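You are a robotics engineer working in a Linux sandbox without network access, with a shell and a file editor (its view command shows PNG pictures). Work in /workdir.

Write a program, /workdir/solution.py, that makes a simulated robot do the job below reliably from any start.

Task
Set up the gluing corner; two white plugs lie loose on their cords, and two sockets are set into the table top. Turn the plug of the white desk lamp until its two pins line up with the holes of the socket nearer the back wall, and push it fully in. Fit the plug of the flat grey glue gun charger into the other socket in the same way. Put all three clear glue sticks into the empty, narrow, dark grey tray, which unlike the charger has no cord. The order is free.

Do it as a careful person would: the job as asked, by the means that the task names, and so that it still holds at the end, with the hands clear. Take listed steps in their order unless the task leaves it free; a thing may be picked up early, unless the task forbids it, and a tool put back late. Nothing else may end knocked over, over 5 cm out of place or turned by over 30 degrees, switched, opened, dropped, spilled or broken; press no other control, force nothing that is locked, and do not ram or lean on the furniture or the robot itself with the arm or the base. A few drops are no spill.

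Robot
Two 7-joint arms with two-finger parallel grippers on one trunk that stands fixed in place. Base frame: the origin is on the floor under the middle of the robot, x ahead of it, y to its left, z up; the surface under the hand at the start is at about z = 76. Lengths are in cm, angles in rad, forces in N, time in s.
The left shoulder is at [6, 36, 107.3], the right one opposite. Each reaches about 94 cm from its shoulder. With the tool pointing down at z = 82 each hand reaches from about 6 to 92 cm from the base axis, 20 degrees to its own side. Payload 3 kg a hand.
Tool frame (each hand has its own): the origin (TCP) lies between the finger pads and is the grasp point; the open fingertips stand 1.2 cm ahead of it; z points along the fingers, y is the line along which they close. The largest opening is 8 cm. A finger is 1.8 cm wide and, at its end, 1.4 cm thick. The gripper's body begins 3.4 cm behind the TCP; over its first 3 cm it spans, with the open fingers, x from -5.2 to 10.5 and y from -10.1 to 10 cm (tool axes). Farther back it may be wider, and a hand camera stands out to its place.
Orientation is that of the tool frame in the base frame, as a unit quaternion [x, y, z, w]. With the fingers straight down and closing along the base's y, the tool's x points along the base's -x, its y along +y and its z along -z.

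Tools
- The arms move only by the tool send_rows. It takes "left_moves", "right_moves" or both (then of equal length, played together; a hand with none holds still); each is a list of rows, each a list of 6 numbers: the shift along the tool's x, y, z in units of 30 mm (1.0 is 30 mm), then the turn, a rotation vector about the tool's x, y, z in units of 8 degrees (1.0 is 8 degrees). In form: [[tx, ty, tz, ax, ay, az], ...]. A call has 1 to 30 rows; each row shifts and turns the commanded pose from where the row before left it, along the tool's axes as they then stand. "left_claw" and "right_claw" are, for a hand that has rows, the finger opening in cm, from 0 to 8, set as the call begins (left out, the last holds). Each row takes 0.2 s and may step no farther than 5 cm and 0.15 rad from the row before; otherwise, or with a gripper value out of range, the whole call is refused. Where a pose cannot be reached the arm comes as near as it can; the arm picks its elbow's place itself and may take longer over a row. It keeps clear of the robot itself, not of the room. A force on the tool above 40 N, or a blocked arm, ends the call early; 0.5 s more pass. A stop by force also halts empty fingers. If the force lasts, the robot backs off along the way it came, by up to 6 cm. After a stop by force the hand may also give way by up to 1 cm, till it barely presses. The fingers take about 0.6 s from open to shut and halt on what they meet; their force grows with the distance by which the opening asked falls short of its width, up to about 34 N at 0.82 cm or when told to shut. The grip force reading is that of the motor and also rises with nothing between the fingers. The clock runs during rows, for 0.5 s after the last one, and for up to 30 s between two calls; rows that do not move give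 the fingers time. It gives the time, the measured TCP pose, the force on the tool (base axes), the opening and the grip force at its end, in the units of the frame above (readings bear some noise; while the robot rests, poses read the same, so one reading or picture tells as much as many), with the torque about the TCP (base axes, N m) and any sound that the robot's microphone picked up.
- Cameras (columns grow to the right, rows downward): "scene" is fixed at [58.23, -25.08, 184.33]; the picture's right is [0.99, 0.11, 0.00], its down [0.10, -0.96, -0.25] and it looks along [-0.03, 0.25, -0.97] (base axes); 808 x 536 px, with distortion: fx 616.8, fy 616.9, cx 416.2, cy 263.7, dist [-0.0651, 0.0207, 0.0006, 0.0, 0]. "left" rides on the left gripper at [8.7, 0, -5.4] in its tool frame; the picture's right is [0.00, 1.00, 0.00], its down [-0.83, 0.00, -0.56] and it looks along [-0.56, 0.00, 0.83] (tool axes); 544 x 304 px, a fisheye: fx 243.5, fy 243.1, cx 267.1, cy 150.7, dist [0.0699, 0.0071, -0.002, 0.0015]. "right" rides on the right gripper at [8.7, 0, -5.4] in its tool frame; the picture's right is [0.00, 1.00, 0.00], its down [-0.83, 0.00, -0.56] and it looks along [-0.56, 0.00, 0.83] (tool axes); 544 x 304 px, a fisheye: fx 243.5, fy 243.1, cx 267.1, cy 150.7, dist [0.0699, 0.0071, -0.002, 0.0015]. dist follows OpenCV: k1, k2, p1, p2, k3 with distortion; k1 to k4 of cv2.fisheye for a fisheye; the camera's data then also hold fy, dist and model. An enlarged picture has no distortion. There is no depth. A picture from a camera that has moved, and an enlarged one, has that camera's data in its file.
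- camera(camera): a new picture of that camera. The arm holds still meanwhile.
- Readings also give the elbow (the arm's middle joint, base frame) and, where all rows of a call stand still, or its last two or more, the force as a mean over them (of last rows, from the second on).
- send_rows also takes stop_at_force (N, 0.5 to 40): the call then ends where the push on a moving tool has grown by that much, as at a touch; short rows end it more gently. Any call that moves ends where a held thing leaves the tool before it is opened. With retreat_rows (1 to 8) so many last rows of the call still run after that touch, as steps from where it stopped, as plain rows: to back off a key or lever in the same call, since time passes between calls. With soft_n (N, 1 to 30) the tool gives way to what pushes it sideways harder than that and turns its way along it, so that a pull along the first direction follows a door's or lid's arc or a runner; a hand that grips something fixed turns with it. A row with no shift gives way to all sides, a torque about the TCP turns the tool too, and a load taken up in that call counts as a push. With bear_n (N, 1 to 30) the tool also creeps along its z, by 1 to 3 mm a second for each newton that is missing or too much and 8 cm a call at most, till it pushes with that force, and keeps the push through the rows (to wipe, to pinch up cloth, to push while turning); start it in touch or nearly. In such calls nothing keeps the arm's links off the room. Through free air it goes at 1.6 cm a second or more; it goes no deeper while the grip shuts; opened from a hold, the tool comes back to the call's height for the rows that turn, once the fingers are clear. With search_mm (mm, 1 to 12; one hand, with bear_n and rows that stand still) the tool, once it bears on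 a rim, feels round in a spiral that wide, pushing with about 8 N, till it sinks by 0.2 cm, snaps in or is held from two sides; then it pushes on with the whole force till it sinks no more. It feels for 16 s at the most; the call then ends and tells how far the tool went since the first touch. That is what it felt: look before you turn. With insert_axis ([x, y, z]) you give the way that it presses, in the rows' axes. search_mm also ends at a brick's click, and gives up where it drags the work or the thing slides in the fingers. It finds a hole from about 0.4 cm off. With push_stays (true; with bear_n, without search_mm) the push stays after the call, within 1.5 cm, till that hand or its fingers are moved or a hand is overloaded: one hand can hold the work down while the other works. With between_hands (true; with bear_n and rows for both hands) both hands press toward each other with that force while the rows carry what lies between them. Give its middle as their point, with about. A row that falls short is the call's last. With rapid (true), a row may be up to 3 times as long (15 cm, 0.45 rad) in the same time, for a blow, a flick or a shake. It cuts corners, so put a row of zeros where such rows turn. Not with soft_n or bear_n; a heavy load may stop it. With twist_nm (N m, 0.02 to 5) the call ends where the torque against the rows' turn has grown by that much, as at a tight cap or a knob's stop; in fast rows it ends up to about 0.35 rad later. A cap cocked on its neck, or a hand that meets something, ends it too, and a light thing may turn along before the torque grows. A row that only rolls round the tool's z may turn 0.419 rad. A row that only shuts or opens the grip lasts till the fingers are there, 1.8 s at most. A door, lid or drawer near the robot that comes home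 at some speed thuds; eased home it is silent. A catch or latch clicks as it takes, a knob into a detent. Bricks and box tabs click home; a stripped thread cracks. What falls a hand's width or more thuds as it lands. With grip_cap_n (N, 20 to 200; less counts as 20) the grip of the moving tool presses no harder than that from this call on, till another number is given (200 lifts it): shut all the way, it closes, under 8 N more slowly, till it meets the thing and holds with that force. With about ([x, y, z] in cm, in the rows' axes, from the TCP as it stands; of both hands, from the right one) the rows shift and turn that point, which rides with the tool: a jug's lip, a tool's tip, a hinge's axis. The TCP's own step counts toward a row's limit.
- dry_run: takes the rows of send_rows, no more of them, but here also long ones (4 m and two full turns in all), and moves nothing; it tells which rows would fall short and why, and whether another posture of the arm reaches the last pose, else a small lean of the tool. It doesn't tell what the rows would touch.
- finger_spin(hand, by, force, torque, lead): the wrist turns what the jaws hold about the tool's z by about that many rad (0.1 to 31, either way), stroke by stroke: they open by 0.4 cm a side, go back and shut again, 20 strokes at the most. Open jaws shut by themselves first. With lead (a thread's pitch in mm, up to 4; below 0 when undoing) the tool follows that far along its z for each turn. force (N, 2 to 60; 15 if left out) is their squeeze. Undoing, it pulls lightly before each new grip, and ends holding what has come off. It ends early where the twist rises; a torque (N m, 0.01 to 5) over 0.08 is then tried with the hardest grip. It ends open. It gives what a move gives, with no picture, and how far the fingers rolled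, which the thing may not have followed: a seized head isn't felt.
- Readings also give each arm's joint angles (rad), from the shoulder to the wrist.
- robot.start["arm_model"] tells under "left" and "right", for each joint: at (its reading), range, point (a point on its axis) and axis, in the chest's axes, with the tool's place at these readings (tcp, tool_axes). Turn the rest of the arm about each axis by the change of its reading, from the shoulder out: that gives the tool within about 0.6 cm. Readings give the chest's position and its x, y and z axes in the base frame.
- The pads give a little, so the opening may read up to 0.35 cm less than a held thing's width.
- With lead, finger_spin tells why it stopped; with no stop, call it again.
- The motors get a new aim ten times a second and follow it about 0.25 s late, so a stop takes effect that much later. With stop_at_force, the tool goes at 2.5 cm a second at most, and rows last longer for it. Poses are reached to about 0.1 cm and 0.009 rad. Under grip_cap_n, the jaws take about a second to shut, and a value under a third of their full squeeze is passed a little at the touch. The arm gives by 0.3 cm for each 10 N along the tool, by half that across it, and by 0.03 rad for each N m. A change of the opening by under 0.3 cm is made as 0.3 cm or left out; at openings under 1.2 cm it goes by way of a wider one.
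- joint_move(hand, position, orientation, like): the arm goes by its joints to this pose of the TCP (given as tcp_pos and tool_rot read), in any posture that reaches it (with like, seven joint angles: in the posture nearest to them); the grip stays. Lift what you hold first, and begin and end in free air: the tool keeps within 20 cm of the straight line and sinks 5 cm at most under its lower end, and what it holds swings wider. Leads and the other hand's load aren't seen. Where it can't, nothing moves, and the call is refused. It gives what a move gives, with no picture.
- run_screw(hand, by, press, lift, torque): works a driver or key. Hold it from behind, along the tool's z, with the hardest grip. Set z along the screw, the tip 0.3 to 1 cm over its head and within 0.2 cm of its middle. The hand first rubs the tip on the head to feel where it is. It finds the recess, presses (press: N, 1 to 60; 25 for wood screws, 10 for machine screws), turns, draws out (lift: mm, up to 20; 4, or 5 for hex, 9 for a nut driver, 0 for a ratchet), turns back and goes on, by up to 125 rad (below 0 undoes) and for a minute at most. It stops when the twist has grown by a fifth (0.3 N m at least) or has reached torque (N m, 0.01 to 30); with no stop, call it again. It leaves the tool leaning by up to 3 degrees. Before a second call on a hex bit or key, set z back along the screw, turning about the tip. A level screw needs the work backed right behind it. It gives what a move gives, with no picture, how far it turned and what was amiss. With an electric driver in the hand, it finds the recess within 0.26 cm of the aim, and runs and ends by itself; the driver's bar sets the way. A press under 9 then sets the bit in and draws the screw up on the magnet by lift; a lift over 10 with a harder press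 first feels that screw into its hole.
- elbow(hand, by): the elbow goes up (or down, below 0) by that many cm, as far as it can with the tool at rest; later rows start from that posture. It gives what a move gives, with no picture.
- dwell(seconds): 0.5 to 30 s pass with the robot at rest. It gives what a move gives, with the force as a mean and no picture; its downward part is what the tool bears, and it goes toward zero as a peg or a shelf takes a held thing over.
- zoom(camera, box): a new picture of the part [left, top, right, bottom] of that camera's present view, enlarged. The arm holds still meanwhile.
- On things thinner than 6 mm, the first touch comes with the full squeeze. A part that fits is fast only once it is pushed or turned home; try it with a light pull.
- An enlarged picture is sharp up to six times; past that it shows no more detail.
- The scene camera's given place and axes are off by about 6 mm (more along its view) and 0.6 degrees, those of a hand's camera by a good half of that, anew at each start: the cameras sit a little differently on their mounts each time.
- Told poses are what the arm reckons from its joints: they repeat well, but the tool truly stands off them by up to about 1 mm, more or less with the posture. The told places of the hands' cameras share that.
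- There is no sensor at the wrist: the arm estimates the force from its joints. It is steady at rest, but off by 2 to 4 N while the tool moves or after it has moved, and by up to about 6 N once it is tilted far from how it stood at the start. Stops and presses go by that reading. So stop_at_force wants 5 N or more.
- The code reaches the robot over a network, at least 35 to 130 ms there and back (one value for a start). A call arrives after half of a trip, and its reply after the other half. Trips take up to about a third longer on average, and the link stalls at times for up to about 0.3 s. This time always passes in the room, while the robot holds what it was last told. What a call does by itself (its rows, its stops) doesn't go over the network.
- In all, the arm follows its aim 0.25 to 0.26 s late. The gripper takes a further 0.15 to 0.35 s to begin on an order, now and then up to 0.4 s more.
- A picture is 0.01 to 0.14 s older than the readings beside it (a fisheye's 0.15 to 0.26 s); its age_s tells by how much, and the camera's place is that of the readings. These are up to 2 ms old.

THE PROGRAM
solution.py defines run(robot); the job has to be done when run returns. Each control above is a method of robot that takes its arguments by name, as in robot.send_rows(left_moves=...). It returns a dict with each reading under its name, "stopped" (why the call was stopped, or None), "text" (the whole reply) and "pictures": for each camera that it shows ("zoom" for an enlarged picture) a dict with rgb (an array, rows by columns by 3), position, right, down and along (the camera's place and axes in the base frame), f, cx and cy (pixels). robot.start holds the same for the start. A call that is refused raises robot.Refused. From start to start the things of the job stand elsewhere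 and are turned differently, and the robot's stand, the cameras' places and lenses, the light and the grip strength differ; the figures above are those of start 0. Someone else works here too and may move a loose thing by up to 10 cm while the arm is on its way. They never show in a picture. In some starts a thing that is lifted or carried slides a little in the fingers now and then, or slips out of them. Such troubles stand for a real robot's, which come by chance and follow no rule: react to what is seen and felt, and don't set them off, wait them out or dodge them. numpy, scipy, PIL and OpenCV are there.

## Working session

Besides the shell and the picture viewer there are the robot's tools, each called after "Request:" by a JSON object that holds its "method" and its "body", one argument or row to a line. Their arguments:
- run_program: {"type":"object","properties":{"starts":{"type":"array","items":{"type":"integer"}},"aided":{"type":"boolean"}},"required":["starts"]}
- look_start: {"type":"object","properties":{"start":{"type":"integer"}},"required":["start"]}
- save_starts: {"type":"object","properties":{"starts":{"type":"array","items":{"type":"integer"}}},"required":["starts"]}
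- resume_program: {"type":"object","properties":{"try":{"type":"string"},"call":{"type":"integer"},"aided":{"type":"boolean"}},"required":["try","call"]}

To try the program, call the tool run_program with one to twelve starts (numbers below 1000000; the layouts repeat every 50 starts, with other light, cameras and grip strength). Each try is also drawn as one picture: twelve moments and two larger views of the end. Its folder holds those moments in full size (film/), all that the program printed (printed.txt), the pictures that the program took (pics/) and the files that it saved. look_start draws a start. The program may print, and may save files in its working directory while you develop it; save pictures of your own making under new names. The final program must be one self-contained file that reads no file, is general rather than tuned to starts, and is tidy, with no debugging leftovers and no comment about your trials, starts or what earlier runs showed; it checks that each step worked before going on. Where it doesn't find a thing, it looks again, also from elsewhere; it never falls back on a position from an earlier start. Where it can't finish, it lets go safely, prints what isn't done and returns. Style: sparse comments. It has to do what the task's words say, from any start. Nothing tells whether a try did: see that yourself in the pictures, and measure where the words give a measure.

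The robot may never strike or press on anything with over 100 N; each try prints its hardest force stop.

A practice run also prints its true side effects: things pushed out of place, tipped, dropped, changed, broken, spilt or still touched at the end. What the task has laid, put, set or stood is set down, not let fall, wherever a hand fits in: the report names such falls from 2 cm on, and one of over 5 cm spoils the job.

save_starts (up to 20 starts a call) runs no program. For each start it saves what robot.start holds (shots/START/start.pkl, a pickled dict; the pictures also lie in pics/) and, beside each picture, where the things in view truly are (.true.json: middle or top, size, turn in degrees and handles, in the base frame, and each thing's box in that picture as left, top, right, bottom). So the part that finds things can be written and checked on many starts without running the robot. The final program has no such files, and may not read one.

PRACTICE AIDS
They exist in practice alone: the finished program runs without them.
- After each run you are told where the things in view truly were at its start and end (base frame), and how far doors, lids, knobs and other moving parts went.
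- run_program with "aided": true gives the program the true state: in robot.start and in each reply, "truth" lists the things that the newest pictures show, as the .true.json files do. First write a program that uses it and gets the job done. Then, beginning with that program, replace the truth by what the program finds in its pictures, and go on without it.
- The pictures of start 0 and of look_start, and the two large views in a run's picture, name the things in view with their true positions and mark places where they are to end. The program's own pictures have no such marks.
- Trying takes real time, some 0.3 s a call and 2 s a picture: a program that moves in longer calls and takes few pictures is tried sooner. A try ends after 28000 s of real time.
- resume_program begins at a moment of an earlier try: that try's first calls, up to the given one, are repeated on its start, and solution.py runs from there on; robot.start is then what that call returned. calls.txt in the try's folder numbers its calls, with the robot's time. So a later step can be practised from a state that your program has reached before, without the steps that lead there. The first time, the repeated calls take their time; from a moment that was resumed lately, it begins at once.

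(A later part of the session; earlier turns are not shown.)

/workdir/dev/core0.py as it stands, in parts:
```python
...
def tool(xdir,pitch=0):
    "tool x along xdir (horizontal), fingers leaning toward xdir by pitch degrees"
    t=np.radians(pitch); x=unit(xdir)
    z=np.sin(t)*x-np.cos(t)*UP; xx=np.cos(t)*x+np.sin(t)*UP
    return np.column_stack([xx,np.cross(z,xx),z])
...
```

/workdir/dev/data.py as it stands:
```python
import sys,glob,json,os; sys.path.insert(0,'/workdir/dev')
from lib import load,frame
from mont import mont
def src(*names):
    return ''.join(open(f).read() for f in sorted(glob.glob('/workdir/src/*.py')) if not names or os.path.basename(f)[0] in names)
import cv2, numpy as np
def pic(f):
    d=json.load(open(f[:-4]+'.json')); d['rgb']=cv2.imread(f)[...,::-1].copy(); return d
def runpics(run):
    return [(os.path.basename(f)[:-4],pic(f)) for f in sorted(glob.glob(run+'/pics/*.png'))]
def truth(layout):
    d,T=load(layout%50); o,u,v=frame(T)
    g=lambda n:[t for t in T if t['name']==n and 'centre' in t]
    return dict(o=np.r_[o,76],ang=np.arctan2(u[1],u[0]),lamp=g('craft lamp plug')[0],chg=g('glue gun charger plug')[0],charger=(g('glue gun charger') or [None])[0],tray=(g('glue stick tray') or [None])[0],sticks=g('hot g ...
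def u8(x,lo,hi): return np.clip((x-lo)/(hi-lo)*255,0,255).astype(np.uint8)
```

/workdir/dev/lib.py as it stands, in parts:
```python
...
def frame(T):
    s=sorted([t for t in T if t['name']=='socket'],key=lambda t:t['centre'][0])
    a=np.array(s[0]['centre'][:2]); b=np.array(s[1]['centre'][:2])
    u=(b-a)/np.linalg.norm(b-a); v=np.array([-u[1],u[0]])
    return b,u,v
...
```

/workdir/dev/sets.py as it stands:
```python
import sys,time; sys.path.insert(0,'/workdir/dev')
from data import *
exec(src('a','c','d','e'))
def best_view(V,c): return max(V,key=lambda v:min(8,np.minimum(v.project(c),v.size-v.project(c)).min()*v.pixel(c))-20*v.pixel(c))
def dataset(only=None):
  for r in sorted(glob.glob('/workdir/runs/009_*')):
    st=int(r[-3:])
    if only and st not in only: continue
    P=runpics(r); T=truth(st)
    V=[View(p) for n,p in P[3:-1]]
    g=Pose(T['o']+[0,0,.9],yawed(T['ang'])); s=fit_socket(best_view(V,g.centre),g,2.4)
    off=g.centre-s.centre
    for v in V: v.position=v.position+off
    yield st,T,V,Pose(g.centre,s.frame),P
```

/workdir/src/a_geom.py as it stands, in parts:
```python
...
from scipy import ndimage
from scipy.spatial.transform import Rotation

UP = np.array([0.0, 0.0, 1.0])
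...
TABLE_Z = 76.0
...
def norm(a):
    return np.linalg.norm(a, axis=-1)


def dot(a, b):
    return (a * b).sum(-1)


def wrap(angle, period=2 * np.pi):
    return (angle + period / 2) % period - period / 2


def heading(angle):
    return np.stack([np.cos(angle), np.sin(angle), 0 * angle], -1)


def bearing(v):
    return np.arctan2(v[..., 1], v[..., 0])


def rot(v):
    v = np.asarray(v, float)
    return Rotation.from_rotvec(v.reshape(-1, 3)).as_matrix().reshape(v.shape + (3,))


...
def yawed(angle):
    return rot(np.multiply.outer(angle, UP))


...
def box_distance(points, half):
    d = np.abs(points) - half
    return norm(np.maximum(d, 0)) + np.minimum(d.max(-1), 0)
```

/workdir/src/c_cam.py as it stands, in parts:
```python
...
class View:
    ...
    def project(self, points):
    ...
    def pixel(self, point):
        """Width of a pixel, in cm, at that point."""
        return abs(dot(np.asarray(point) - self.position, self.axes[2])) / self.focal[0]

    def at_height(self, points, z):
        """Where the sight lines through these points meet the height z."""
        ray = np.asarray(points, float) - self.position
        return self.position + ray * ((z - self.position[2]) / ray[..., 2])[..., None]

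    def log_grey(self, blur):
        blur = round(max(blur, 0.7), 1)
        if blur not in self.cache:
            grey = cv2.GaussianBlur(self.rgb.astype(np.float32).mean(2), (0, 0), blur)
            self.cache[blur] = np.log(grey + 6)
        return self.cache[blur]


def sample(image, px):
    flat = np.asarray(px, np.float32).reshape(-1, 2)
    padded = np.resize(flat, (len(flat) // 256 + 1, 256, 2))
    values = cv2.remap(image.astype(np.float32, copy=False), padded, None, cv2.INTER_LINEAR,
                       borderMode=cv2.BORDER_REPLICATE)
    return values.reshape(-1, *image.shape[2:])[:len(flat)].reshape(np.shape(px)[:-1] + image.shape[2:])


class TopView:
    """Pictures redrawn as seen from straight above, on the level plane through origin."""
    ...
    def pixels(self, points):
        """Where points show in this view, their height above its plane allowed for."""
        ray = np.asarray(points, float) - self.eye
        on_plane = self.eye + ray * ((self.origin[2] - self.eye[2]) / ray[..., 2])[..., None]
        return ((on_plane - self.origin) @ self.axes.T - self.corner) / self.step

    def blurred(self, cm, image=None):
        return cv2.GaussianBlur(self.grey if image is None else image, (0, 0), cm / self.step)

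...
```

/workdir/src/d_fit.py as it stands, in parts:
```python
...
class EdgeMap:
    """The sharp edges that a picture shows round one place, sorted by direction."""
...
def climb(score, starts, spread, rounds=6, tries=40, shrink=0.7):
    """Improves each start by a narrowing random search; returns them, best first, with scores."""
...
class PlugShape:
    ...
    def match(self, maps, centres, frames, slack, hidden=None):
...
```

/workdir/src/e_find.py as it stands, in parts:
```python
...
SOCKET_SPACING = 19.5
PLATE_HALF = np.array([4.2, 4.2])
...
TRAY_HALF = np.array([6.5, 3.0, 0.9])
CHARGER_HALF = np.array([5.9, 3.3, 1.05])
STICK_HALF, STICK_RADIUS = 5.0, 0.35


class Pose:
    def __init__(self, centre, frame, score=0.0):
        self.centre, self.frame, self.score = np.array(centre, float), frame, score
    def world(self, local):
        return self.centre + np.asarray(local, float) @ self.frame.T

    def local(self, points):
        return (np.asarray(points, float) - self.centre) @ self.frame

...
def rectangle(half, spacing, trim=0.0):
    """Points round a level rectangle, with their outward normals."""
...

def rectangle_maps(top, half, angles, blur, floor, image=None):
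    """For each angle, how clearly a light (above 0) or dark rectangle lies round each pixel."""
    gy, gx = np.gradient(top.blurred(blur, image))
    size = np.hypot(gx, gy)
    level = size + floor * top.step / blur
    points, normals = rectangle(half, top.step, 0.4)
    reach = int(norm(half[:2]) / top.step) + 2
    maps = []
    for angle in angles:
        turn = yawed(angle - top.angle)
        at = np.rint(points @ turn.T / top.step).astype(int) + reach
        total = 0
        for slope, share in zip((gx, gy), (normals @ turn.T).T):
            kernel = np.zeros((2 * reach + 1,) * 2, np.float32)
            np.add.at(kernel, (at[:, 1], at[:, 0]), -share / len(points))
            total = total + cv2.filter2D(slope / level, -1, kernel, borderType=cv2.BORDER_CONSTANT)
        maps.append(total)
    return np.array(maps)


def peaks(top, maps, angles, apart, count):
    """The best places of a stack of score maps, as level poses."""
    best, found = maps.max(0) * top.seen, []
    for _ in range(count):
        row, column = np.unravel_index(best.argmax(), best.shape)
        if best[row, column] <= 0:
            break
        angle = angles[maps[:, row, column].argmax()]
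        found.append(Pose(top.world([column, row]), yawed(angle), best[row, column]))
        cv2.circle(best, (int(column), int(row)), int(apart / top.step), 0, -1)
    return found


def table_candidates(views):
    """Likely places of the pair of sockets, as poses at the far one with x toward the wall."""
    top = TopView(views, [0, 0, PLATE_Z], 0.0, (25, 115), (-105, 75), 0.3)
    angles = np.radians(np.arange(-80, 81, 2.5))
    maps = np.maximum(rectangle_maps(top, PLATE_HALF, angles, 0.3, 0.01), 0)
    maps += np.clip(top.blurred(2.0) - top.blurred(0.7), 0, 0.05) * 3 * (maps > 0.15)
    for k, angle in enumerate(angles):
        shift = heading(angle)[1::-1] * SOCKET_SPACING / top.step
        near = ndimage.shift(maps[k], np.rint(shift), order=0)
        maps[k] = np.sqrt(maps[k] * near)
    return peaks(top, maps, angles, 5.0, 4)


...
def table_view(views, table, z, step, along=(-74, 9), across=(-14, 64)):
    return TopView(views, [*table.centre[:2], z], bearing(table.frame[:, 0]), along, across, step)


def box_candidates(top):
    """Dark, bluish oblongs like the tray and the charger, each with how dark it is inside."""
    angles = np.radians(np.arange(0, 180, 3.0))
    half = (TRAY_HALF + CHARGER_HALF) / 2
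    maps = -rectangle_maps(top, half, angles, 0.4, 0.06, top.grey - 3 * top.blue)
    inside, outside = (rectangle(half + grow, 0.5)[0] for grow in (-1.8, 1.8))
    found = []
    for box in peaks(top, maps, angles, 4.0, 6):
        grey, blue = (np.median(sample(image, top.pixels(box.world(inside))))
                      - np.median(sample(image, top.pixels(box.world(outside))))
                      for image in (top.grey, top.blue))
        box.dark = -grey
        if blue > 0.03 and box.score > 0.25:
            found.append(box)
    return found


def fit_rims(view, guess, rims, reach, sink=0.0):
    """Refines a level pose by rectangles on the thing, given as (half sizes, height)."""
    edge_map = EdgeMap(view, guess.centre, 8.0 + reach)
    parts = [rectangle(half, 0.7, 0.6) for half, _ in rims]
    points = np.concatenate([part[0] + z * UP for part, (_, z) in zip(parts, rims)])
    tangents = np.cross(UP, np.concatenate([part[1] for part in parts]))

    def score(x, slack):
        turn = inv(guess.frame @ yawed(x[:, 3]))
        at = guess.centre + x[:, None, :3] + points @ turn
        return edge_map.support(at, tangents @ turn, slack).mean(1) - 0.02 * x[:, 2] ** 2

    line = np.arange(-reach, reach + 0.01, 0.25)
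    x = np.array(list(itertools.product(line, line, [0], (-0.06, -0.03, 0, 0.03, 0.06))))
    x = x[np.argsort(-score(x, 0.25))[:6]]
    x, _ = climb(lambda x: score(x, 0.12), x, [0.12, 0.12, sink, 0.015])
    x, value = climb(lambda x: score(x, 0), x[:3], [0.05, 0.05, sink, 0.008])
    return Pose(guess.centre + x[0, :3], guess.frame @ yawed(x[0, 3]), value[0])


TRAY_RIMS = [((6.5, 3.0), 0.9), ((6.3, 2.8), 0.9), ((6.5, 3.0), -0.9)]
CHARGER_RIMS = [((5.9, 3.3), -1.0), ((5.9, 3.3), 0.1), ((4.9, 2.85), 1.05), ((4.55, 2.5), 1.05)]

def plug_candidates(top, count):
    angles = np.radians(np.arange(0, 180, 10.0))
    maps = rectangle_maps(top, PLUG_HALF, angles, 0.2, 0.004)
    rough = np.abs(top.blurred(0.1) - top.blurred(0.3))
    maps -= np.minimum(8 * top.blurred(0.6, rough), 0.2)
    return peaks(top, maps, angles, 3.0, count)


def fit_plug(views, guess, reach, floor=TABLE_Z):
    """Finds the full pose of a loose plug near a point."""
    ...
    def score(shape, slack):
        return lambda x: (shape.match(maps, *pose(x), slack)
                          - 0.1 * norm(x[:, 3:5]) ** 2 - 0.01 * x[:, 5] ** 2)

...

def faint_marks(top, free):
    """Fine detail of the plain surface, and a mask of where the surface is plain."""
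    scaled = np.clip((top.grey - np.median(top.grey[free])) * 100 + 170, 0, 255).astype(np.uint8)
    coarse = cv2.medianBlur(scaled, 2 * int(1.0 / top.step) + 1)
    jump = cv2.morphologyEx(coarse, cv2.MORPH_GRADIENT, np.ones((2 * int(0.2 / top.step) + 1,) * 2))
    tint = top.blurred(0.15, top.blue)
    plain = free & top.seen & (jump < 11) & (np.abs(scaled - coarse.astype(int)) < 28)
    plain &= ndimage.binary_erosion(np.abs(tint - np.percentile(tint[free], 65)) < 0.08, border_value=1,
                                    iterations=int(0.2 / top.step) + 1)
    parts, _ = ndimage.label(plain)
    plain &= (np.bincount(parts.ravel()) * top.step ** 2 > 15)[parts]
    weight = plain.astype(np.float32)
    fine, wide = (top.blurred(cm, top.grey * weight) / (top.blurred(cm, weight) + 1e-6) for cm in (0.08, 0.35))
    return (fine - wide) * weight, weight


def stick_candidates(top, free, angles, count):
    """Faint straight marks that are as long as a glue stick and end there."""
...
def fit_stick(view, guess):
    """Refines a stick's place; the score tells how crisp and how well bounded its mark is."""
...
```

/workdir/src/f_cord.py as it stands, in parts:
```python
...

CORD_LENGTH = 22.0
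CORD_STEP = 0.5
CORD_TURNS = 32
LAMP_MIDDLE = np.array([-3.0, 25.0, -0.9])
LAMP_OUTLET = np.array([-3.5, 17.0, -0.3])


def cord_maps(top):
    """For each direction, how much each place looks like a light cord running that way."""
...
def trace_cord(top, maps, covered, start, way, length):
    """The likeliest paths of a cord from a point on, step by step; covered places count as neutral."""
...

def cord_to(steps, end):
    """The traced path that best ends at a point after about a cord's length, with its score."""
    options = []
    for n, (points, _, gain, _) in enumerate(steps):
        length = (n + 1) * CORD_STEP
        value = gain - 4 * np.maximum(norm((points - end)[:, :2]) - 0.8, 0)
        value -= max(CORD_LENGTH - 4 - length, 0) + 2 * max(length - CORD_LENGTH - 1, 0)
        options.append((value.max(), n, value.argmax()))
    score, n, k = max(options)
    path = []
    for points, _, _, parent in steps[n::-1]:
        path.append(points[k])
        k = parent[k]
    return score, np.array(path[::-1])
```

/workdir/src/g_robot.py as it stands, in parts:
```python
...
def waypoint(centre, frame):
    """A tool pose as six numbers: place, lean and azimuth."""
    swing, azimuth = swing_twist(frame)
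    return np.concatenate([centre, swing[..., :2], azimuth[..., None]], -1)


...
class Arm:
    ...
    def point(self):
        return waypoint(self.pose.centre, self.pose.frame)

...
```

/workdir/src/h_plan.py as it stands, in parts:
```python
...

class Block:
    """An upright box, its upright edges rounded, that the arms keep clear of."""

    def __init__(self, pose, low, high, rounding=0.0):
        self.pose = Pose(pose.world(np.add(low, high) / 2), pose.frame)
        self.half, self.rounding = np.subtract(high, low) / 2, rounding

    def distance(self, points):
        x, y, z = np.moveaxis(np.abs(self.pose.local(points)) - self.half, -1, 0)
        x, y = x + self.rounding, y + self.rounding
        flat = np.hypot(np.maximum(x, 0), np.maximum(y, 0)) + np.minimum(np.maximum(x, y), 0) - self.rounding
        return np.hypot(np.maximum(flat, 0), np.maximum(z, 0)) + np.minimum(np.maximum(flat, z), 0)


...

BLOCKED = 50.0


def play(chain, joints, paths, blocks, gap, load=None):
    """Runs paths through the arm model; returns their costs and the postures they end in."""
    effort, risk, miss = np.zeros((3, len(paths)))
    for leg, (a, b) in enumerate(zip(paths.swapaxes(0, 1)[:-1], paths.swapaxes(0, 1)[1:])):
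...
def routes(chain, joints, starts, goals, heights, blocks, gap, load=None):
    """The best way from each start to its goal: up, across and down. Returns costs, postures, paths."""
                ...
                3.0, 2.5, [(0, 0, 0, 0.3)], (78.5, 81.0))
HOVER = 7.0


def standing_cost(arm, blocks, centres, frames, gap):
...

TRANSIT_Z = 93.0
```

```bash
cd /workdir && python3 - <<'E'
s=open('/workdir/src/e_find.py').read()
old=s[s.index("def rectangle_maps("):s.index("def peaks(")]
new='''def outline_maps(top, outline, angles, blur, floor, image=None):
    """For each angle, how clearly a light (above 0) or dark shape lies round each pixel."""
    gy, gx = np.gradient(top.blurred(blur, image))
    level = np.hypot(gx, gy) + floor * top.step / blur
    points, normals = outline
    reach = int(norm(points).max() / top.step) + 2
    maps = []
    for angle in angles:
        turn = yawed(angle - top.angle)
        at = np.rint(points @ turn.T / top.step).astype(int) + reach
        total = 0
        for slope, share in zip((gx, gy), (normals @ turn.T).T):
            kernel = np.zeros((2 * reach + 1,) * 2, np.float32)
            np.add.at(kernel, (at[:, 1], at[:, 0]), -share / len(points))
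            total = total + cv2.filter2D(slope / level, -1, kernel, borderType=cv2.BORDER_CONSTANT)
        maps.append(total)
    return np.array(maps)


def filled_maps(top, half, angles, image):
    """For each angle, the mean of an image over an oblong round each pixel."""
    reach = int(norm(half[:2]) / top.step) + 1
    y, x = np.mgrid[-reach:reach + 1, -reach:reach + 1] * top.step
    kernels = [(np.abs(np.dstack([x, y]) @ yawed(angle - top.angle)[:2, :2]) < half[:2]).all(2) for angle in angles]
    return np.array([cv2.filter2D(image.astype(np.float32), -1, kernel / kernel.sum()) for kernel in kernels])


'''
s=s.replace(old,new)
s=s.replace("rectangle_maps(top, PLATE_HALF, angles","outline_maps(top, rectangle(PLATE_HALF, top.step, 0.4), angles")
s=s.replace("rectangle_maps(top, PLUG_HALF, angles","outline_maps(top, rectangle(PLUG_HALF, top.step, 0.4), angles")
old=s[s.index("def box_candidates("):s.index("def fit_rims(")]
new='''def box_candidates(top, free):
    """Dark, bluish oblongs like the tray and the charger, each with how dark it is inside."""
    angles = np.radians(np.arange(0, 180, 3.0))
    half = (TRAY_HALF + CHARGER_HALF) / 2
    grey, blue = (image - np.median(image[free & top.seen]) for image in (top.grey, top.blurred(0.2, top.blue)))
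    tinted = np.clip(blue / 0.05, 0, 1) * np.clip((0.4 - blue) / 0.1, 0, 1)
    maps = -outline_maps(top, rectangle(half, top.step, 0.4), angles, 0.4, 0.06, grey - 3 * np.clip(blue, -0.05, 0.15))
    maps *= filled_maps(top, half - 0.8, angles, tinted) * free
    inside, outside = (rectangle(half + grow, 0.5)[0] for grow in (-1.8, 2.5))
    found = [box for box in peaks(top, maps, angles, 3.0, 5) if box.score > 0.3]
    for box in found:
        box.dark = (np.percentile(sample(grey, top.pixels(box.world(outside))), 65)
                    - np.median(sample(grey, top.pixels(box.world(inside)))))
    return found


def spot(view, points, size):
    """How much darker than its surroundings the darkest of these places is."""
    blur = size / view.pixel(points.reshape(-1, 3)[0])
    px = view.project(points)
    return (sample(view.log_grey(3 * blur), px) - sample(view.log_grey(blur), px)).max(-1)


def fit_charger(view, guess):
    """The charger's pose, x toward its cord: the end that has no indicator dot."""
    charger = fit_rims(view, guess, CHARGER_RIMS, 1.0, 0.3)
    near = np.array(list(itertools.product(np.arange(5.1, 5.9, 0.1), np.arange(-0.4, 0.5, 0.1), [0.1])))
    front, back = (spot(view, charger.world(near * [side, 1, 1]), 0.1) for side in (1, -1))
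    return Pose(charger.centre, charger.frame @ yawed(np.pi * (front > back)), charger.score)


def find_lamp(top):
    """The lamp's round foot, x toward its key."""
    round_ = heading(np.linspace(0, 2 * np.pi, 200, endpoint=False))
    maps = outline_maps(top, (7.6 * round_, round_), [0], 0.35, 0.015)
    for lamp in peaks(top, maps, [0.0], 4.0, 1):
        dark = top.blurred(1.5) - top.blurred(0.5)
        key = np.max([sample(dark, top.pixels(lamp.world(r * round_))) for r in (4.5, 5, 5.5)], 0).argmax()
        if lamp.score > 0.45:
            return Pose(lamp.centre - 2 * UP, yawed(bearing(round_[key])), lamp.score)
    return None


'''
s=s.replace(old,new)
s=s.replace('''    def local(self, points):''','''    def carrying(self, other):
        return Pose(self.world(other.centre), self.frame @ other.frame, other.score)

    def inverse(self):
        return Pose(self.local(np.zeros(3)), self.frame.T, self.score)

    def raised(self, height):
        return Pose(self.centre + height * UP, self.frame, self.score)

    def local(self, points):''')
s=s.replace('''def faint_marks(''','''def fit_held_plug(view, tool, guess):
    """A plug's pose in the tool frame; the pads leave it free only in their own plane."""
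    edge_map = EdgeMap(view, tool.world(guess.centre), 4.2)
    flush = rot(np.cross(guess.frame[:, 0], [0, np.sign(guess.frame[1, 0]), 0])) @ guess.frame

    def pose(x):
        return guess.centre * [1, 0, 1] + x[:, :3], rot(x[:, 3:]) @ flush

    def score(shape, slack):
        def value(x):
            centres, frames = pose(x)
            doubt = norm(x / [1.5, 0.2, 1.5, 0.06, 0.7, 0.06]) ** 2
            return shape.match([edge_map], tool.world(centres), tool.frame @ frames, slack) - 0.03 * doubt
        return value

    line = np.arange(-1.2, 1.21, 0.15)
    pitches = np.radians(np.arange(-40, 41, 5))
    x = np.array(list(itertools.product(line, [0], line, [0], pitches, [0])))
    values = score(ROUGH_PLUG, 0.15)(x).reshape(-1, len(pitches))
    x = x.reshape(-1, len(pitches), 6)[values.argmax(0), np.arange(len(pitches))]
    x, _ = climb(score(FINE_PLUG, 0.08), x, [0.08, 0.04, 0.08, 0.01, 0.04, 0.01], 6)
    x, values = climb(score(FINE_PLUG, 0), x[:6], [0.03, 0.02, 0.03, 0.005, 0.02, 0.005], 12, 60, 0.8)
    centres, frames = pose(x)
    return Pose(centres[0], frames[0], values[0])


def faint_marks(''')
s=s.replace('''STICK_HALF, STICK_RADIUS = 5.0, 0.35
''','''STICK_HALF, STICK_RADIUS = 5.0, 0.35
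# Edges of a finger's black pad, y counted from its gripping face.
PAD_EDGES = np.array([[[0.88, 0.1, 0.93], [0.88, 0.93, 0.93]], [[0.88, 0.93, 0.73], [0.88, 0.93, -0.58]],
                      [[-0.88, 0.1, -0.58], [-0.88, 0.8, -0.58]], [[0.88, 0.8, -0.58], [-0.88, 0.8, -0.58]]])
''')
open('/workdir/src/e_find.py','w').write(s)

s=open('/workdir/src/f_cord.py').read()
s=s.replace('''CORD_LENGTH = 22.0
''','''CORD_LENGTH = {"lamp": 21.5, "charger": 19.5}
''').replace('''LAMP_MIDDLE = np.array([-3.0, 25.0, -0.9])
LAMP_OUTLET = np.array([-3.5, 17.0, -0.3])
''','''OUTLET = {"lamp": np.array([0.5, 8.0, 0.6]), "charger": np.array([5.9, 0, -0.4])}
''')
s=s.replace("def cord_to(steps, end):","def cord_to(steps, end, full):").replace("max(CORD_LENGTH - 4 - length, 0) + 2 * max(length - CORD_LENGTH - 1, 0)","max(full - 1.5 - length, 0) + 3 * max(length - full, 0)")
open('/workdir/src/f_cord.py','w').write(s)

s=open('/workdir/src/h_plan.py').read()
s=s.replace('''

TRANSIT_Z = 93.0

''','''

def plan_carry(arm, blocks, handling, grasp, goals):
    """The best goal for a thing that is held, and the path of the tool there."""
    places = goals.centres + goals.frames @ grasp.centre, goals.frames @ grasp.frame
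    costs = goals.costs + standing_cost(arm, blocks, *places, handling.release)
    ends = waypoint(*places)
    k = np.argsort(costs + 0.25 * wrap(ends[:, 5] - arm.point[5]) ** 2)[:32]
    k = k[costs[k] < BLOCKED]
    if not len(k):
        return None, None
    load = np.repeat(handling.load(grasp.centre[None], grasp.frame[None]), len(k), 0)
    ways, _, paths = routes(arm.chain, np.tile(arm.joints, (len(k), 1)), np.tile(arm.point, (len(k), 1)),
                            ends[k], handling.lifts, blocks, handling.release, load)
    best = (costs[k] + ways).argmin()
    note("carry cost", costs[k[best]], ways[best], "turn", np.degrees(paths[best, -1, 5] - paths[best, 0, 5]))  # dbg
    return (goals[k[best]], paths[best]) if costs[k[best]] + ways[best] < BLOCKED else (None, None)


def plan_travel(arm, blocks, targets, gap):
    """Costs, end postures and paths of the empty hand going to each of these waypoints."""
    near = norm(targets[:, :3] - arm.pose.centre).min() < 5
    heights = (TABLE_Z + 9, TRANSIT_Z) if near else (TRANSIT_Z, TRANSIT_Z + 9)
    return routes(arm.chain, np.tile(arm.joints, (len(targets), 1)), np.tile(arm.point, (len(targets), 1)),
                  targets, heights, blocks, gap)

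''')
s=s.replace('''

BLOCKED = 50.0

''','''
''').replace('''HOVER = 7.0
''','').replace('''class Block:''','''BLOCKED = 50.0
HOVER = 7.0
TRANSIT_Z = TABLE_Z + 17


class Block:''')
open('/workdir/src/h_plan.py','w').write(s)
E
cat > src/i_scene.py <<'E'
# ---------------------------------------------------------------- the scene

PLUGS = ("lamp", "charger")
CABINET_Z = TABLE_Z + 12


def best_view(views, point):
    def worth(view):
        px = view.project(point)
        return min(np.minimum(px, view.size - px).min() * view.pixel(point), 9) - 20 * view.pixel(point)
    return max(views, key=worth)


def flat_gap(pose, half, points):
    """Level distance of points from a thing's footprint."""
    return box_distance(((points - pose.centre) @ yawed(bearing(pose.frame[:, 0])))[..., :2], half[:2])


class Scene:
    """What is known of the table: its frame lies at the far socket, x toward the wall."""

    def __init__(self, table):
        self.place(table)
        self.tray = None
        self.devices, self.plugs, self.cords, self.sticks = {}, {}, {}, []

    def place(self, table):
        self.table = table
        self.sockets = {"lamp": table, "charger": Pose(table.world([-SOCKET_SPACING, 0, 0]), table.frame)}

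    def area(self):
        """Points spread over the part of the table where the work lies."""
        u, v = np.meshgrid(np.arange(-76, 9, 2.0), np.arange(-12, 63, 2.0))
        return self.table.world(np.stack([u, v, 0 * u], -1)[(u < -24) | (v < 35)])

    def on_table(self, points, margin):
        u, v, _ = np.moveaxis(self.table.local(points), -1, 0)
        return (u > -72 - margin) & (u < 7.5 + margin) & (v > -8 - margin) & ((u < -22) | (v < 35))

    def outlet(self, name):
        return self.devices[name].world(OUTLET[name]) if name in self.devices else None

    def blocks(self, *without):
        table = self.table
        blocks = [Block(table, (8.5, -100, -5), (30, 100, 100)),
                  Block(table, (-37, -100, -50), (10, -14.5, 12)),
                  Block(table, (-9, -50, 0), (9, -19, 40)),
                  Block(table, (-16, 37, -1), (8, 75, 13)),
                  Block(table, (-61, 55.5, -1), (-52, 73, 13))]
        blocks += [Block(socket, (-4.2, -4.2, -1), (4.2, 4.2, 0)) for socket in self.sockets.values()]
        if "lamp" in self.devices:
            lamp = self.devices["lamp"]
            blocks += [Block(lamp, (-8, -8, 0), (8, 8, 3.0), 8), Block(lamp, (-2.5, -2.5, 0), (2.5, 2.5, 42), 2.5),
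                       Block(lamp, (-3, -32, 33), (12, 3, 45))]
        if "charger" in self.devices and "charger" not in without:
            blocks.append(Block(self.devices["charger"], -CHARGER_HALF, CHARGER_HALF + [0, 0, 0.3]))
        if self.tray and "tray" not in without:
            blocks.append(Block(self.tray, -TRAY_HALF, TRAY_HALF))
        return blocks + [Block(plug, (-1.8, -2.8, -3), PLUG_HALF, 0.5) for name, plug in self.plugs.items()
                         if name + " plug" not in without]

    def read_furniture(self, views):
        top = table_view(views, self.table, TABLE_Z + 1, 0.2)
        boxes = box_candidates(top, self.on_table(top.grid(), 2))
        trays = [fit_rims(best_view(views, box.centre), box, TRAY_RIMS, 1.0) for box in boxes[:3] if box.dark > 0.4]
        self.tray = max(trays, key=lambda tray: tray.score, default=None)
        self.devices = {}
        for floor, across in ((TABLE_Z, (-14, 45)), (CABINET_Z, (-45, -10))):
            top = table_view(views, self.table, floor + 2, 0.2, (-50, 9), across)
            lamp = find_lamp(top)
            if lamp and "lamp" not in self.devices:
                self.devices["lamp"] = lamp
        chargers = [fit_charger(best_view(views, box.centre), box) for box in boxes if box.dark < 0.45]
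        note("boxes", [(round(float(b.score), 2), round(float(b.dark), 2)) for b in boxes], [t.score for t in trays], [c.score for c in chargers])  # dbg
        charger = max(chargers, key=lambda charger: charger.score, default=None)
        if charger and charger.score > 0.25:
            self.devices["charger"] = charger

    def read_plugs(self, views, camera, seated):
        """Finds the loose plugs and tells them apart by following their cords."""
        top = table_view(views, self.table, TABLE_Z + 3.3, 0.12, (-62, 9), (-14, 38))
        found = []
        for guess in plug_candidates(top, 7):
            plug = fit_plug([best_view(views, guess.centre)], guess.centre, 0.8)
            if plug.score > 0.25 and all(norm(plug.centre - other.centre) > 2.5 for other in found):
                found.append(Pose(plug.centre, plug.frame, plug.score + 0.5 * guess.score))
        found = sorted(found, key=lambda plug: -plug.score)[:4]
        found = [plug for plug in found if plug.score > found[0].score - 0.45]
        top = table_view(views, self.table, TABLE_Z + 1, 0.08, (-66, 9), (-14, 40))
        maps, grid = cord_maps(top), top.grid()
        covered = ~self.on_table(grid, -0.5)
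        if "charger" in self.devices:
            covered |= flat_gap(self.devices["charger"], CHARGER_HALF, grid) < 0.4
        for plug in found:
            covered |= flat_gap(plug, PLUG_HALF, views[0].at_height(grid, plug.centre[2])) < 0.6
        options = {name: [(-22.0, None, None)] for name in PLUGS}
        for plug in found:
            steps = trace_cord(top, maps, covered, plug.world(SLEEVE_END), -plug.frame[:, 1], 25)
            for name in PLUGS:
                outlet = self.outlet(name)
                score, path = (-10.0, np.zeros((0, 3))) if outlet is None else cord_to(
                    steps, views[0].at_height(outlet, top.origin[2]), CORD_LENGTH[name])
                options[name].append((max(score, -25) + 25 * (min(plug.score, 0.95) - 0.85), plug, path))
        note("plugs", [(self.table.local(p.centre)[:2].round().tolist(), round(p.score, 2), round(a[0], 1), round(b[0], 1), len(a[2]) / 2, len(b[2]) / 2) for p, a, b in zip(found, options["lamp"][1:], options["charger"][1:])])  # dbg
        pair = max((pair for pair in itertools.product(*options.values())
                    if pair[0][1] is None or pair[0][1] is not pair[1][1]), key=lambda pair: pair[0][0] + pair[1][0])
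        self.plugs = {name: plug for name, (_, plug, _) in zip(PLUGS, pair) if plug}
        self.cords = {name: path for name, (_, plug, path) in zip(PLUGS, pair) if plug}

    def bare(self, points):
        """Where nothing known lies on the table."""
        free = self.on_table(points, 1.0)
        things = [(self.tray, TRAY_HALF), (self.devices.get("charger"), CHARGER_HALF)]
        things += [(plug, PLUG_HALF + 1) for plug in self.plugs.values()]
        things += [(socket, PLATE_HALF) for socket in self.sockets.values()]
        for thing, half in things:
            if thing:
                free &= flat_gap(thing, half, points) > 0.7
        if "lamp" in self.devices:
            free &= norm((points - self.devices["lamp"].centre)[..., :2]) > 9.5
        cords = np.concatenate([np.zeros((1, 3)), *self.cords.values()])
        return free & (cKDTree(cords[:, :2]).query(points[..., :2], distance_upper_bound=2)[0] > 1.2)

    def sticks_in(self, top, views, count):
        """Likely sticks lying in a top view, the surest first."""
        sticks = []
        for guess in stick_candidates(top, self.bare(top.grid()), np.radians(np.arange(0, 180, 2.5)), count):
            stick = fit_stick(best_view(views, guess.centre), guess)
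            stick.score *= min(guess.score / 0.55, 1)
            if self.tray and flat_gap(self.tray, TRAY_HALF, stick.world(np.outer((-4, 4), [1, 0, 0]))).max() < 2.2:
                stick.score *= 0.6
            sticks.append(stick)
        note("sticks", [(self.table.local(s.centre)[:2].round(1).tolist(), round(float(s.score), 2)) for s in sticks])  # dbg
        return sorted((stick for stick in sticks if stick.score > 0.45), key=lambda stick: -stick.score)

    def read_sticks(self, views):
        top = table_view(views, self.table, TABLE_Z + STICK_RADIUS, 0.1, (-76, 0), (-12, 64))
        self.sticks = self.sticks_in(top, views, 8)


E
sed -i 's/^from scipy.spatial.transform import Rotation/from scipy.spatial import cKDTree\nfrom scipy.spatial.transform import Rotation/' src/a_geom.py
cat > dev/t_scene.py <<'E'
import sys; sys.path.insert(0,'/workdir/dev')
from sets import *
exec(src('f','g','h','i'))
def note(*a): print('    ',*[np.round(x,2) if isinstance(x,(np.ndarray,float,np.floating)) else x for x in a])
for st,T,V,table,P in dataset():
    t=time.time(); S=Scene(table); print(st)
    S.read_furniture(V); S.read_plugs(V,None,{})
    print('    lamp',table.local(S.devices['lamp'].centre).round(1),S.devices['lamp'].score.round(2),np.degrees(bearing(S.devices['lamp'].frame[:,0])-T['ang']).round(),'outlet',table.local(S.outlet('lamp')).round(1),'err',[norm(S.plugs[a].centre-T[b]['centre']).round(1) for a,b in (('lamp','lamp'),('charger','chg'))],'%.0fs'%(time.time()-t))
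E
python3 dev/t_scene.py 2>&1 | sed 's/np.float[0-9]*//g' | cut -c1-250
```

```text
102
     boxes [(0.82, 0.74), (0.63, 0.31), (0.42, 0.72), (0.41, 0.71), (0.31, 0.24)] [(0.641675591468811), (0.45480796694755554)] [(0.4765286515604964), (0.09425501135987525)]
     plugs [([-11.0, -4.0], (1.02), -22.5, (-2.2), 21.5, 18.0), ([-13.0, 16.0], (0.83), (-25.2), (-7.9), 5.0, 18.5), ([-12.0, 11.0], (0.83), (-25.6), (-10.9), 21.5, 19.5), ([1.0, 8.0], (0.79), (-8.4), (-26.5), 21.5, 18.0)]
    lamp [-3.4 25.2 -0.9] 0.87 181.0 outlet [-3.7 17.2 -0.3] err [(0.5), (0.5)] 9s
103
     boxes [(0.8, 0.72), (0.66, 0.27), (0.42, 0.65), (0.41, 0.69)] [(0.4466332197189331), (0.3124091923236847)] [(0.28376749173893173)]
     plugs [([-25.0, 18.0], (1.06), (-0.6), (-8.2), 21.0, 17.5), ([-40.0, 16.0], (1.0), -22.5, (0.3), 22.0, 18.5), ([-57.0, 23.0], (0.76), (-27.3), (-27.3), 9.0, 9.0), ([-50.0, 19.0], (0.73), (-28.1), (-28.1), 8.5, 12.0)]
    lamp [-3.6 25.2 -0.9] 0.76 185.0 outlet [-3.4 17.2 -0.3] err [(0.9), (0.6)] 8s
104
     boxes [(0.76, 0.57), (0.74, 0.28), (0.43, 0.55), (0.35, 0.4), (0.33, 0.29)] [(0.5007571578025818), (0.3766128718852997)] [(0.4717658639195092), (0.2917251936386149), (0.2974787908401634)]
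     plugs [([-8.0, 3.0], (1.07), (-3.0), -22.5, 21.0, 17.0), ([-14.0, 13.0], (0.93), (-23.1), (-3.6), 13.5, 18.0), ([-35.0, 12.0], (0.63), (-30.5), (-12.4), 23.5, 19.5)]
    lamp [-3.2 24.8 -0.9] 0.86 178.0 outlet [-4.1 16.8 -0.3] err [(0.9), (0.9)] 8s
105
     boxes [(0.74, 0.72), (0.69, 0.32), (0.4, 0.65), (0.37, 0.67), (0.33, 0.3)] [(0.4497922360897064), (0.3108266592025757)] [(0.40285110257115625), (0.13600481183583804)]
     plugs [([-9.0, 4.0], (1.03), (-10.0), (-10.2), 20.0, 18.0), ([-25.0, 20.0], (1.01), -22.5, (-2.6), 21.5, 18.0), ([-6.0, 10.0], (0.65), (-14.7), (-15.3), 20.5, 17.0)]
    lamp [-3.2 25.  -0.9] 0.88 -178.0 outlet [-3.3 17.  -0.3] err [(1.4), (0.7)] 8s
106
     boxes [(0.78, 0.64), (0.71, 0.23), (0.4, 0.61), (0.4, 0.53), (0.32, 0.12)] [(0.3744906783103943), (0.2942465841770172)] [(0.46381850743365943), (0.36096526142761637)]
     plugs [([-23.0, 10.0], (1.06), (-9.6), (-0.1), 22.0, 18.5), ([-8.0, 3.0], (0.81), (-14.2), (-13.9), 20.0, 19.5), ([2.0, 13.0], (0.72), (-14.7), (-14.4), 20.0, 17.5), ([-3.0, 12.0], (0.66), (-17.1), (-15.1), 21.5, 18.5)]
    lamp [-3.2 24.8 -0.9] 0.86 181.0 outlet [-3.7 16.8 -0.3] err [(0.6), (0.6)] 9s
107
     boxes [(0.74, 0.75), (0.64, 0.25), (0.44, 0.64), (0.39, 0.71)] [(0.32992520928382874), (0.3147633969783783)] [(0.33460921950857553)]
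     plugs [([-8.0, 0.0], (1.02), (-6.5), (-7.4), 20.0, 18.5), ([-19.0, 22.0], (0.89), (-14.4), (-5.2), 23.5, 18.5), ([-52.0, 17.0], (0.65), (-30.0), (-30.0), 19.5, 19.5), ([-3.0, 10.0], (0.63), (-14.9), (-13.2), 21.0, 18.0)]
    lamp [-3.2 24.8 -0.9] 0.85 177.0 outlet [-4.1 16.8 -0.3] err [(0.9), (0.5)] 8s
108
     boxes [(0.8, 0.7), (0.62, 0.4), (0.43, 0.63), (0.41, 0.74), (0.34, 0.41)] [(0.47608205676078796), (0.33407270908355713)] [(0.20701235700780726), (0.1823003976881772)]
     plugs [([-19.0, -6.0], (0.99), -22.5, -7.5, 21.5, 0.0), ([3.0, 7.0], (0.97), (0.6), -7.5, 20.5, 0.0), ([-23.0, 3.0], (0.69), (-28.9), (-13.9), 25.0, 0.0), ([-18.0, 3.0], (0.64), (-30.2), (-15.2), 25.0, 0.0)]
    lamp [-3.4 25.2 -0.9] 0.87 184.0 outlet [-3.3 17.2 -0.3] err [(0.5), (0.7)] 8s
111
     boxes [(0.82, 0.72), (0.64, 0.3), (0.41, 0.69), (0.41, 0.67), (0.32, 0.3)] [(0.40712758898735046), (0.40794339776039124)] [(0.43678914304604255), (0.3178817635034705)]
     plugs [([0.0, 13.0], (1.02), (-6.7), -22.5, 20.0, 17.5), ([-17.0, 16.0], (1.01), -22.5, (-3.3), 7.0, 18.0), ([-11.0, -5.0], (0.66), (-29.6), (-14.2), 24.0, 19.5), ([-12.0, 0.0], (0.64), (-30.2), (-16.8), 21.5, 18.0)]
    lamp [-3.4 25.4 -0.9] 0.87 183.0 outlet [-3.6 17.4 -0.3] err [(1.3), (0.2)] 8s
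118
     boxes [(0.79, 0.7), (0.74, 0.27), (0.45, 0.68), (0.42, 0.7), (0.33, 0.24)] [(0.4372583031654358), (0.35966551303863525)] [(0.32484082078240456), (0.24081477212385274)]
     plugs [([-24.0, 16.0], (1.04), (-2.3), (-4.1), 21.0, 18.0), ([-10.0, 8.0], (1.03), (-4.9), (-4.9), 19.0, 16.5), ([-52.0, 25.0], (0.61), (-31.1), (-31.1), 7.5, 8.0)]
    lamp [-3.2 25.2 -0.9] 0.86 180.0 outlet [-3.6 17.2 -0.3] err [(1.1), (0.7)] 8s
120
     boxes [(0.79, 0.67), (0.55, 0.29), (0.45, 0.68), (0.42, 0.68), (0.35, 0.29)] [(0.4211089313030243), (0.4109914302825928)] [(0.44999141640412565), (0.277565074886583)]
     plugs [([-20.0, 7.0], (1.01), (-21.7), (-7.3), 24.5, 17.5), ([-8.0, 3.0], (0.92), (-7.6), (-8.4), 20.0, 18.5), ([-2.0, 13.0], (0.7), (-13.8), (-14.1), 20.0, 18.0), ([-1.0, 9.0], (0.68), (-12.1), (-11.9), 20.0, 19.0)]
    lamp [-3.4 24.8 -0.9] 0.51 -180.0 outlet [-3.9 16.8 -0.3] err [(1.0), (1.0)] 8s
138
     boxes [(0.8, 0.74), (0.44, 0.73), (0.42, 0.76), (0.42, 0.26), (0.31, 0.23)] [(0.4766426086425781), (0.28056713938713074), (0.3344229757785797)] [(0.3892798000844325), (0.3048888990423976)]
     plugs [([-22.0, 23.0], (1.03), (-1.9), (-4.0), 21.0, 19.5), ([-19.0, 15.0], (1.02), (-3.1), (0.3), 21.5, 18.0)]
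    lamp [-3.2 25.2 -0.9] 0.87 182.0 outlet [-3.4 17.2 -0.3] err [(1.3), (0.8)] 7s
143
     boxes [(0.8, 0.68), (0.53, 0.32), (0.45, 0.65), (0.4, 0.69), (0.34, 0.24)] [(0.35715851187705994), (0.253848671913147)] [(0.4567896197596927), (0.1686572209248926)]
     plugs [([-17.0, 13.0], (0.95), (-0.8), (-2.3), 20.0, 18.5), ([-12.0, 7.0], (0.76), (-8.8), (-4.5), 18.5, 18.0), ([-14.0, 18.0], (0.69), (-16.1), (-15.9), 21.5, 19.0), ([-16.0, 23.0], (0.67), (-29.4), (-18.9), 20.0, 18.0)]
    lamp [-3.2 24.8 -0.9] 0.88 179.0 outlet [-3.8 16.8 -0.3] err [(0.9), (1.2)] 9s
```

```bash
cd /workdir && python3 - <<'E'
s=open('/workdir/src/e_find.py').read()
old=s[s.index("def fit_charger("):s.index("def find_lamp(")]
new='''def fit_charger(view, guess):
    """The charger's pose, x toward its cord: the end without the dot. Its two brass contacts score."""
    charger = fit_rims(view, guess, CHARGER_RIMS, 1.0, 0.3)
    top = TopView([view], charger.centre, bearing(charger.frame[:, 0]), (-4, 4), (-2, 2), 0.05)
    brass = top.blurred(0.4, top.blue) - top.blurred(0.08, top.blue)
    contacts = np.minimum(brass[20:60, 36:76], 0.06) + np.minimum(brass[20:60, 84:124], 0.06)
    evidence = max(contacts.max() - 3 * np.percentile(np.abs(brass), 85), 0) / 0.12
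    near = np.array(list(itertools.product(np.arange(5.1, 5.9, 0.1), np.arange(-0.4, 0.5, 0.1), [0.1])))
    front, back = (spot(view, charger.world(near * [side, 1, 1]), 0.1) for side in (1, -1))
    return Pose(charger.centre, charger.frame @ yawed(np.pi * (front > back)),
                guess.score + charger.score + 0.6 * evidence)


'''
s=s.replace(old,new)
s=s.replace('''    maps -= np.minimum(8 * top.blurred(0.6, rough), 0.2)
    return peaks(top, maps, angles, 3.0, count)''','''    maps -= np.minimum(8 * top.blurred(0.6, rough), 0.2)
    grey, blue = (top.blurred(0.6, image) - np.median(image[free]) for image in (top.grey, top.blue))
    return peaks(top, maps * (free & (grey > -0.3) & (np.abs(blue) < 0.055)), angles, 3.0, count)''').replace("def plug_candidates(top, count)","def plug_candidates(top, free, count)")
s=s.replace("- 0.01 * x[:, 5] ** 2)","- 0.04 * x[:, 5] ** 2)")
open('/workdir/src/e_find.py','w').write(s)
s=open('/workdir/src/i_scene.py').read()
s=s.replace("plug_candidates(top, 7)","plug_candidates(top, self.on_table(top.grid(), 3), 7)")
s=s.replace("if box.dark < 0.45]","if box.dark < 0.55]").replace("charger.score > 0.25","charger.score > 0.9")
s=s.replace("self.tray = max(trays, key=lambda tray: tray.score, default=None)","self.tray = next((tray for tray in trays if tray.score > 0.2), None)").replace("for box in boxes[:3] if box.dark > 0.4]","for box in boxes[:2]\n                 if box.dark > 0.45 and box.score > 0.5]")
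open('/workdir/src/i_scene.py','w').write(s)
E
sed -i "s/^def note.*/def note(*a): print('    ',re.sub(r'(\\\\.\\\\d\\\\d)\\\\d+',r'\\\\1',re.sub(r'np.float\\\\d+|[()]','',' '.join(map(str,a)))))/; s/^import sys;/import sys,re;/" dev/t_scene.py
python3 dev/t_scene.py 2>&1 | grep -v lamp | cut -c1-250
```

```text
102
     boxes [0.82, 0.74, 0.63, 0.31, 0.42, 0.72, 0.41, 0.71, 0.31, 0.24] [0.64] [1.62, 0.39]
     plugs [[-11.0, -4.0], 1.01, -22.5, -2.1, 21.5, 18.0, [1.0, 8.0], 0.78, -8.9, -26.7, 21.5, 19.5, [-7.0, 14.0], 0.65, -17.3, -16.2, 20.0, 18.0, [-3.0, 3.0], 0.65, -19.3, -17.2, 18.5, 16.0]
103
     boxes [0.8, 0.72, 0.66, 0.27, 0.42, 0.65, 0.41, 0.69] [0.44] [1.34]
     plugs [[-25.0, 18.0], 1.05, -0.5, -8.6, 21.0, 17.0, [-40.0, 16.0], 1.0, -22.5, 0.2, 22.0, 19.0, [-22.0, -1.0], 0.62, -30.6, -30.6, 16.5, 19.5]
104
     boxes [0.76, 0.57, 0.74, 0.28, 0.43, 0.55, 0.35, 0.4, 0.33, 0.29] [0.50] [1.74, 0.78, 0.63, 0.63]
     plugs [[-8.0, 3.0], 1.07, -2.7, -22.5, 21.0, 18.0, [-14.0, 13.0], 0.93, -23.0, -3.7, 12.5, 18.0]
105
     boxes [0.74, 0.72, 0.69, 0.32, 0.4, 0.65, 0.37, 0.67, 0.33, 0.3] [0.44] [1.58, 0.46]
     plugs [[-9.0, 4.0], 1.03, -9.7, -10.4, 20.0, 17.5, [-25.0, 20.0], 1.01, -22.5, -2.6, 21.5, 18.0]
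106
     boxes [0.78, 0.64, 0.71, 0.23, 0.4, 0.61, 0.4, 0.53, 0.32, 0.12] [0.37] [1.70, 0.63, 1.18]
     plugs [[-23.0, 10.0], 1.06, -9.9, -0.4, 21.5, 19.0, [-8.0, 3.0], 0.81, -14.0, -13.6, 20.0, 17.5, [5.0, 18.0], 0.62, -21.0, -28.0, 16.0, 12.0]
107
     boxes [0.74, 0.75, 0.64, 0.25, 0.44, 0.64, 0.39, 0.71] [0.32] [1.43]
     plugs [[-8.0, 0.0], 1.02, -6.5, -7.2, 20.0, 18.5, [-19.0, 21.0], 0.87, -16.8, -6.3, 24.0, 19.0, [4.0, -6.0], 0.68, -29.3, -29.3, 21.5, 18.0, [2.0, 27.0], 0.61, -31.1, -31.1, 7.0, 7.0]
108
     boxes [0.8, 0.7, 0.62, 0.4, 0.43, 0.63, 0.41, 0.74, 0.34, 0.41] [0.47] [0.82, 0.52]
     plugs [[-19.0, -6.0], 0.99, -22.5, -7.5, 21.5, 0.0, [3.0, 8.0], 0.94, 0.4, -7.6, 20.5, 0.0, [-23.0, 3.0], 0.69, -28.9, -13.9, 24.5, 0.0, [-18.0, 3.0], 0.64, -30.2, -15.2, 21.5, 0.0]
111
     boxes [0.82, 0.72, 0.64, 0.3, 0.41, 0.69, 0.41, 0.67, 0.32, 0.3] [0.40] [1.55, 0.84]
     plugs [[0.0, 13.0], 1.02, -7.1, -22.5, 20.0, 17.0, [-17.0, 16.0], 0.98, -22.5, -3.0, 7.0, 18.0, [3.0, 7.0], 0.61, -30.9, -30.9, 9.5, 5.0, [-6.0, -4.0], 0.58, -31.8, -20.9, 21.5, 19.0]
118
     boxes [0.79, 0.7, 0.74, 0.27, 0.45, 0.68, 0.42, 0.7, 0.33, 0.24] [0.43] [1.41, 0.65]
     plugs [[-24.0, 16.0], 1.04, -2.6, -4.3, 21.0, 18.0, [-10.0, 8.0], 1.03, -4.6, -4.9, 19.0, 16.5]
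120
     boxes [0.79, 0.67, 0.55, 0.29, 0.45, 0.68, 0.42, 0.68, 0.35, 0.29] [0.42] [1.49, 0.80]
     plugs [[-20.0, 7.0], 1.01, -22.5, -7.1, 25.0, 17.5, [-8.0, 3.0], 0.92, -8.0, -8.6, 20.0, 18.5, [-2.0, 13.0], 0.7, -14.0, -13.8, 20.0, 18.0, [-22.0, 2.0], 0.61, -31.0, -31.0, 22.0, 25.0]
138
     boxes [0.8, 0.74, 0.44, 0.73, 0.42, 0.76, 0.42, 0.26, 0.31, 0.23] [0.47] [1.07, 0.73]
     plugs [[-22.0, 23.0], 1.03, -2.0, -4.1, 20.5, 19.5, [-19.0, 15.0], 1.02, -3.3, -0.4, 20.5, 17.5, [-18.0, -2.0], 0.6, -31.2, -31.2, 6.0, 6.0]
143
     boxes [0.8, 0.68, 0.53, 0.32, 0.45, 0.65, 0.4, 0.69, 0.34, 0.24] [0.35] [1.45, 0.51]
     plugs [[-17.0, 13.0], 0.95, -0.7, -2.3, 20.0, 18.5, [-12.0, 7.0], 0.77, -7.9, -4.3, 19.0, 18.0, [4.0, -6.0], 0.64, -30.2, -30.2, 21.5, 19.5, [-3.0, 14.0], 0.56, -20.3, -19.5, 21.5, 18.0]
```

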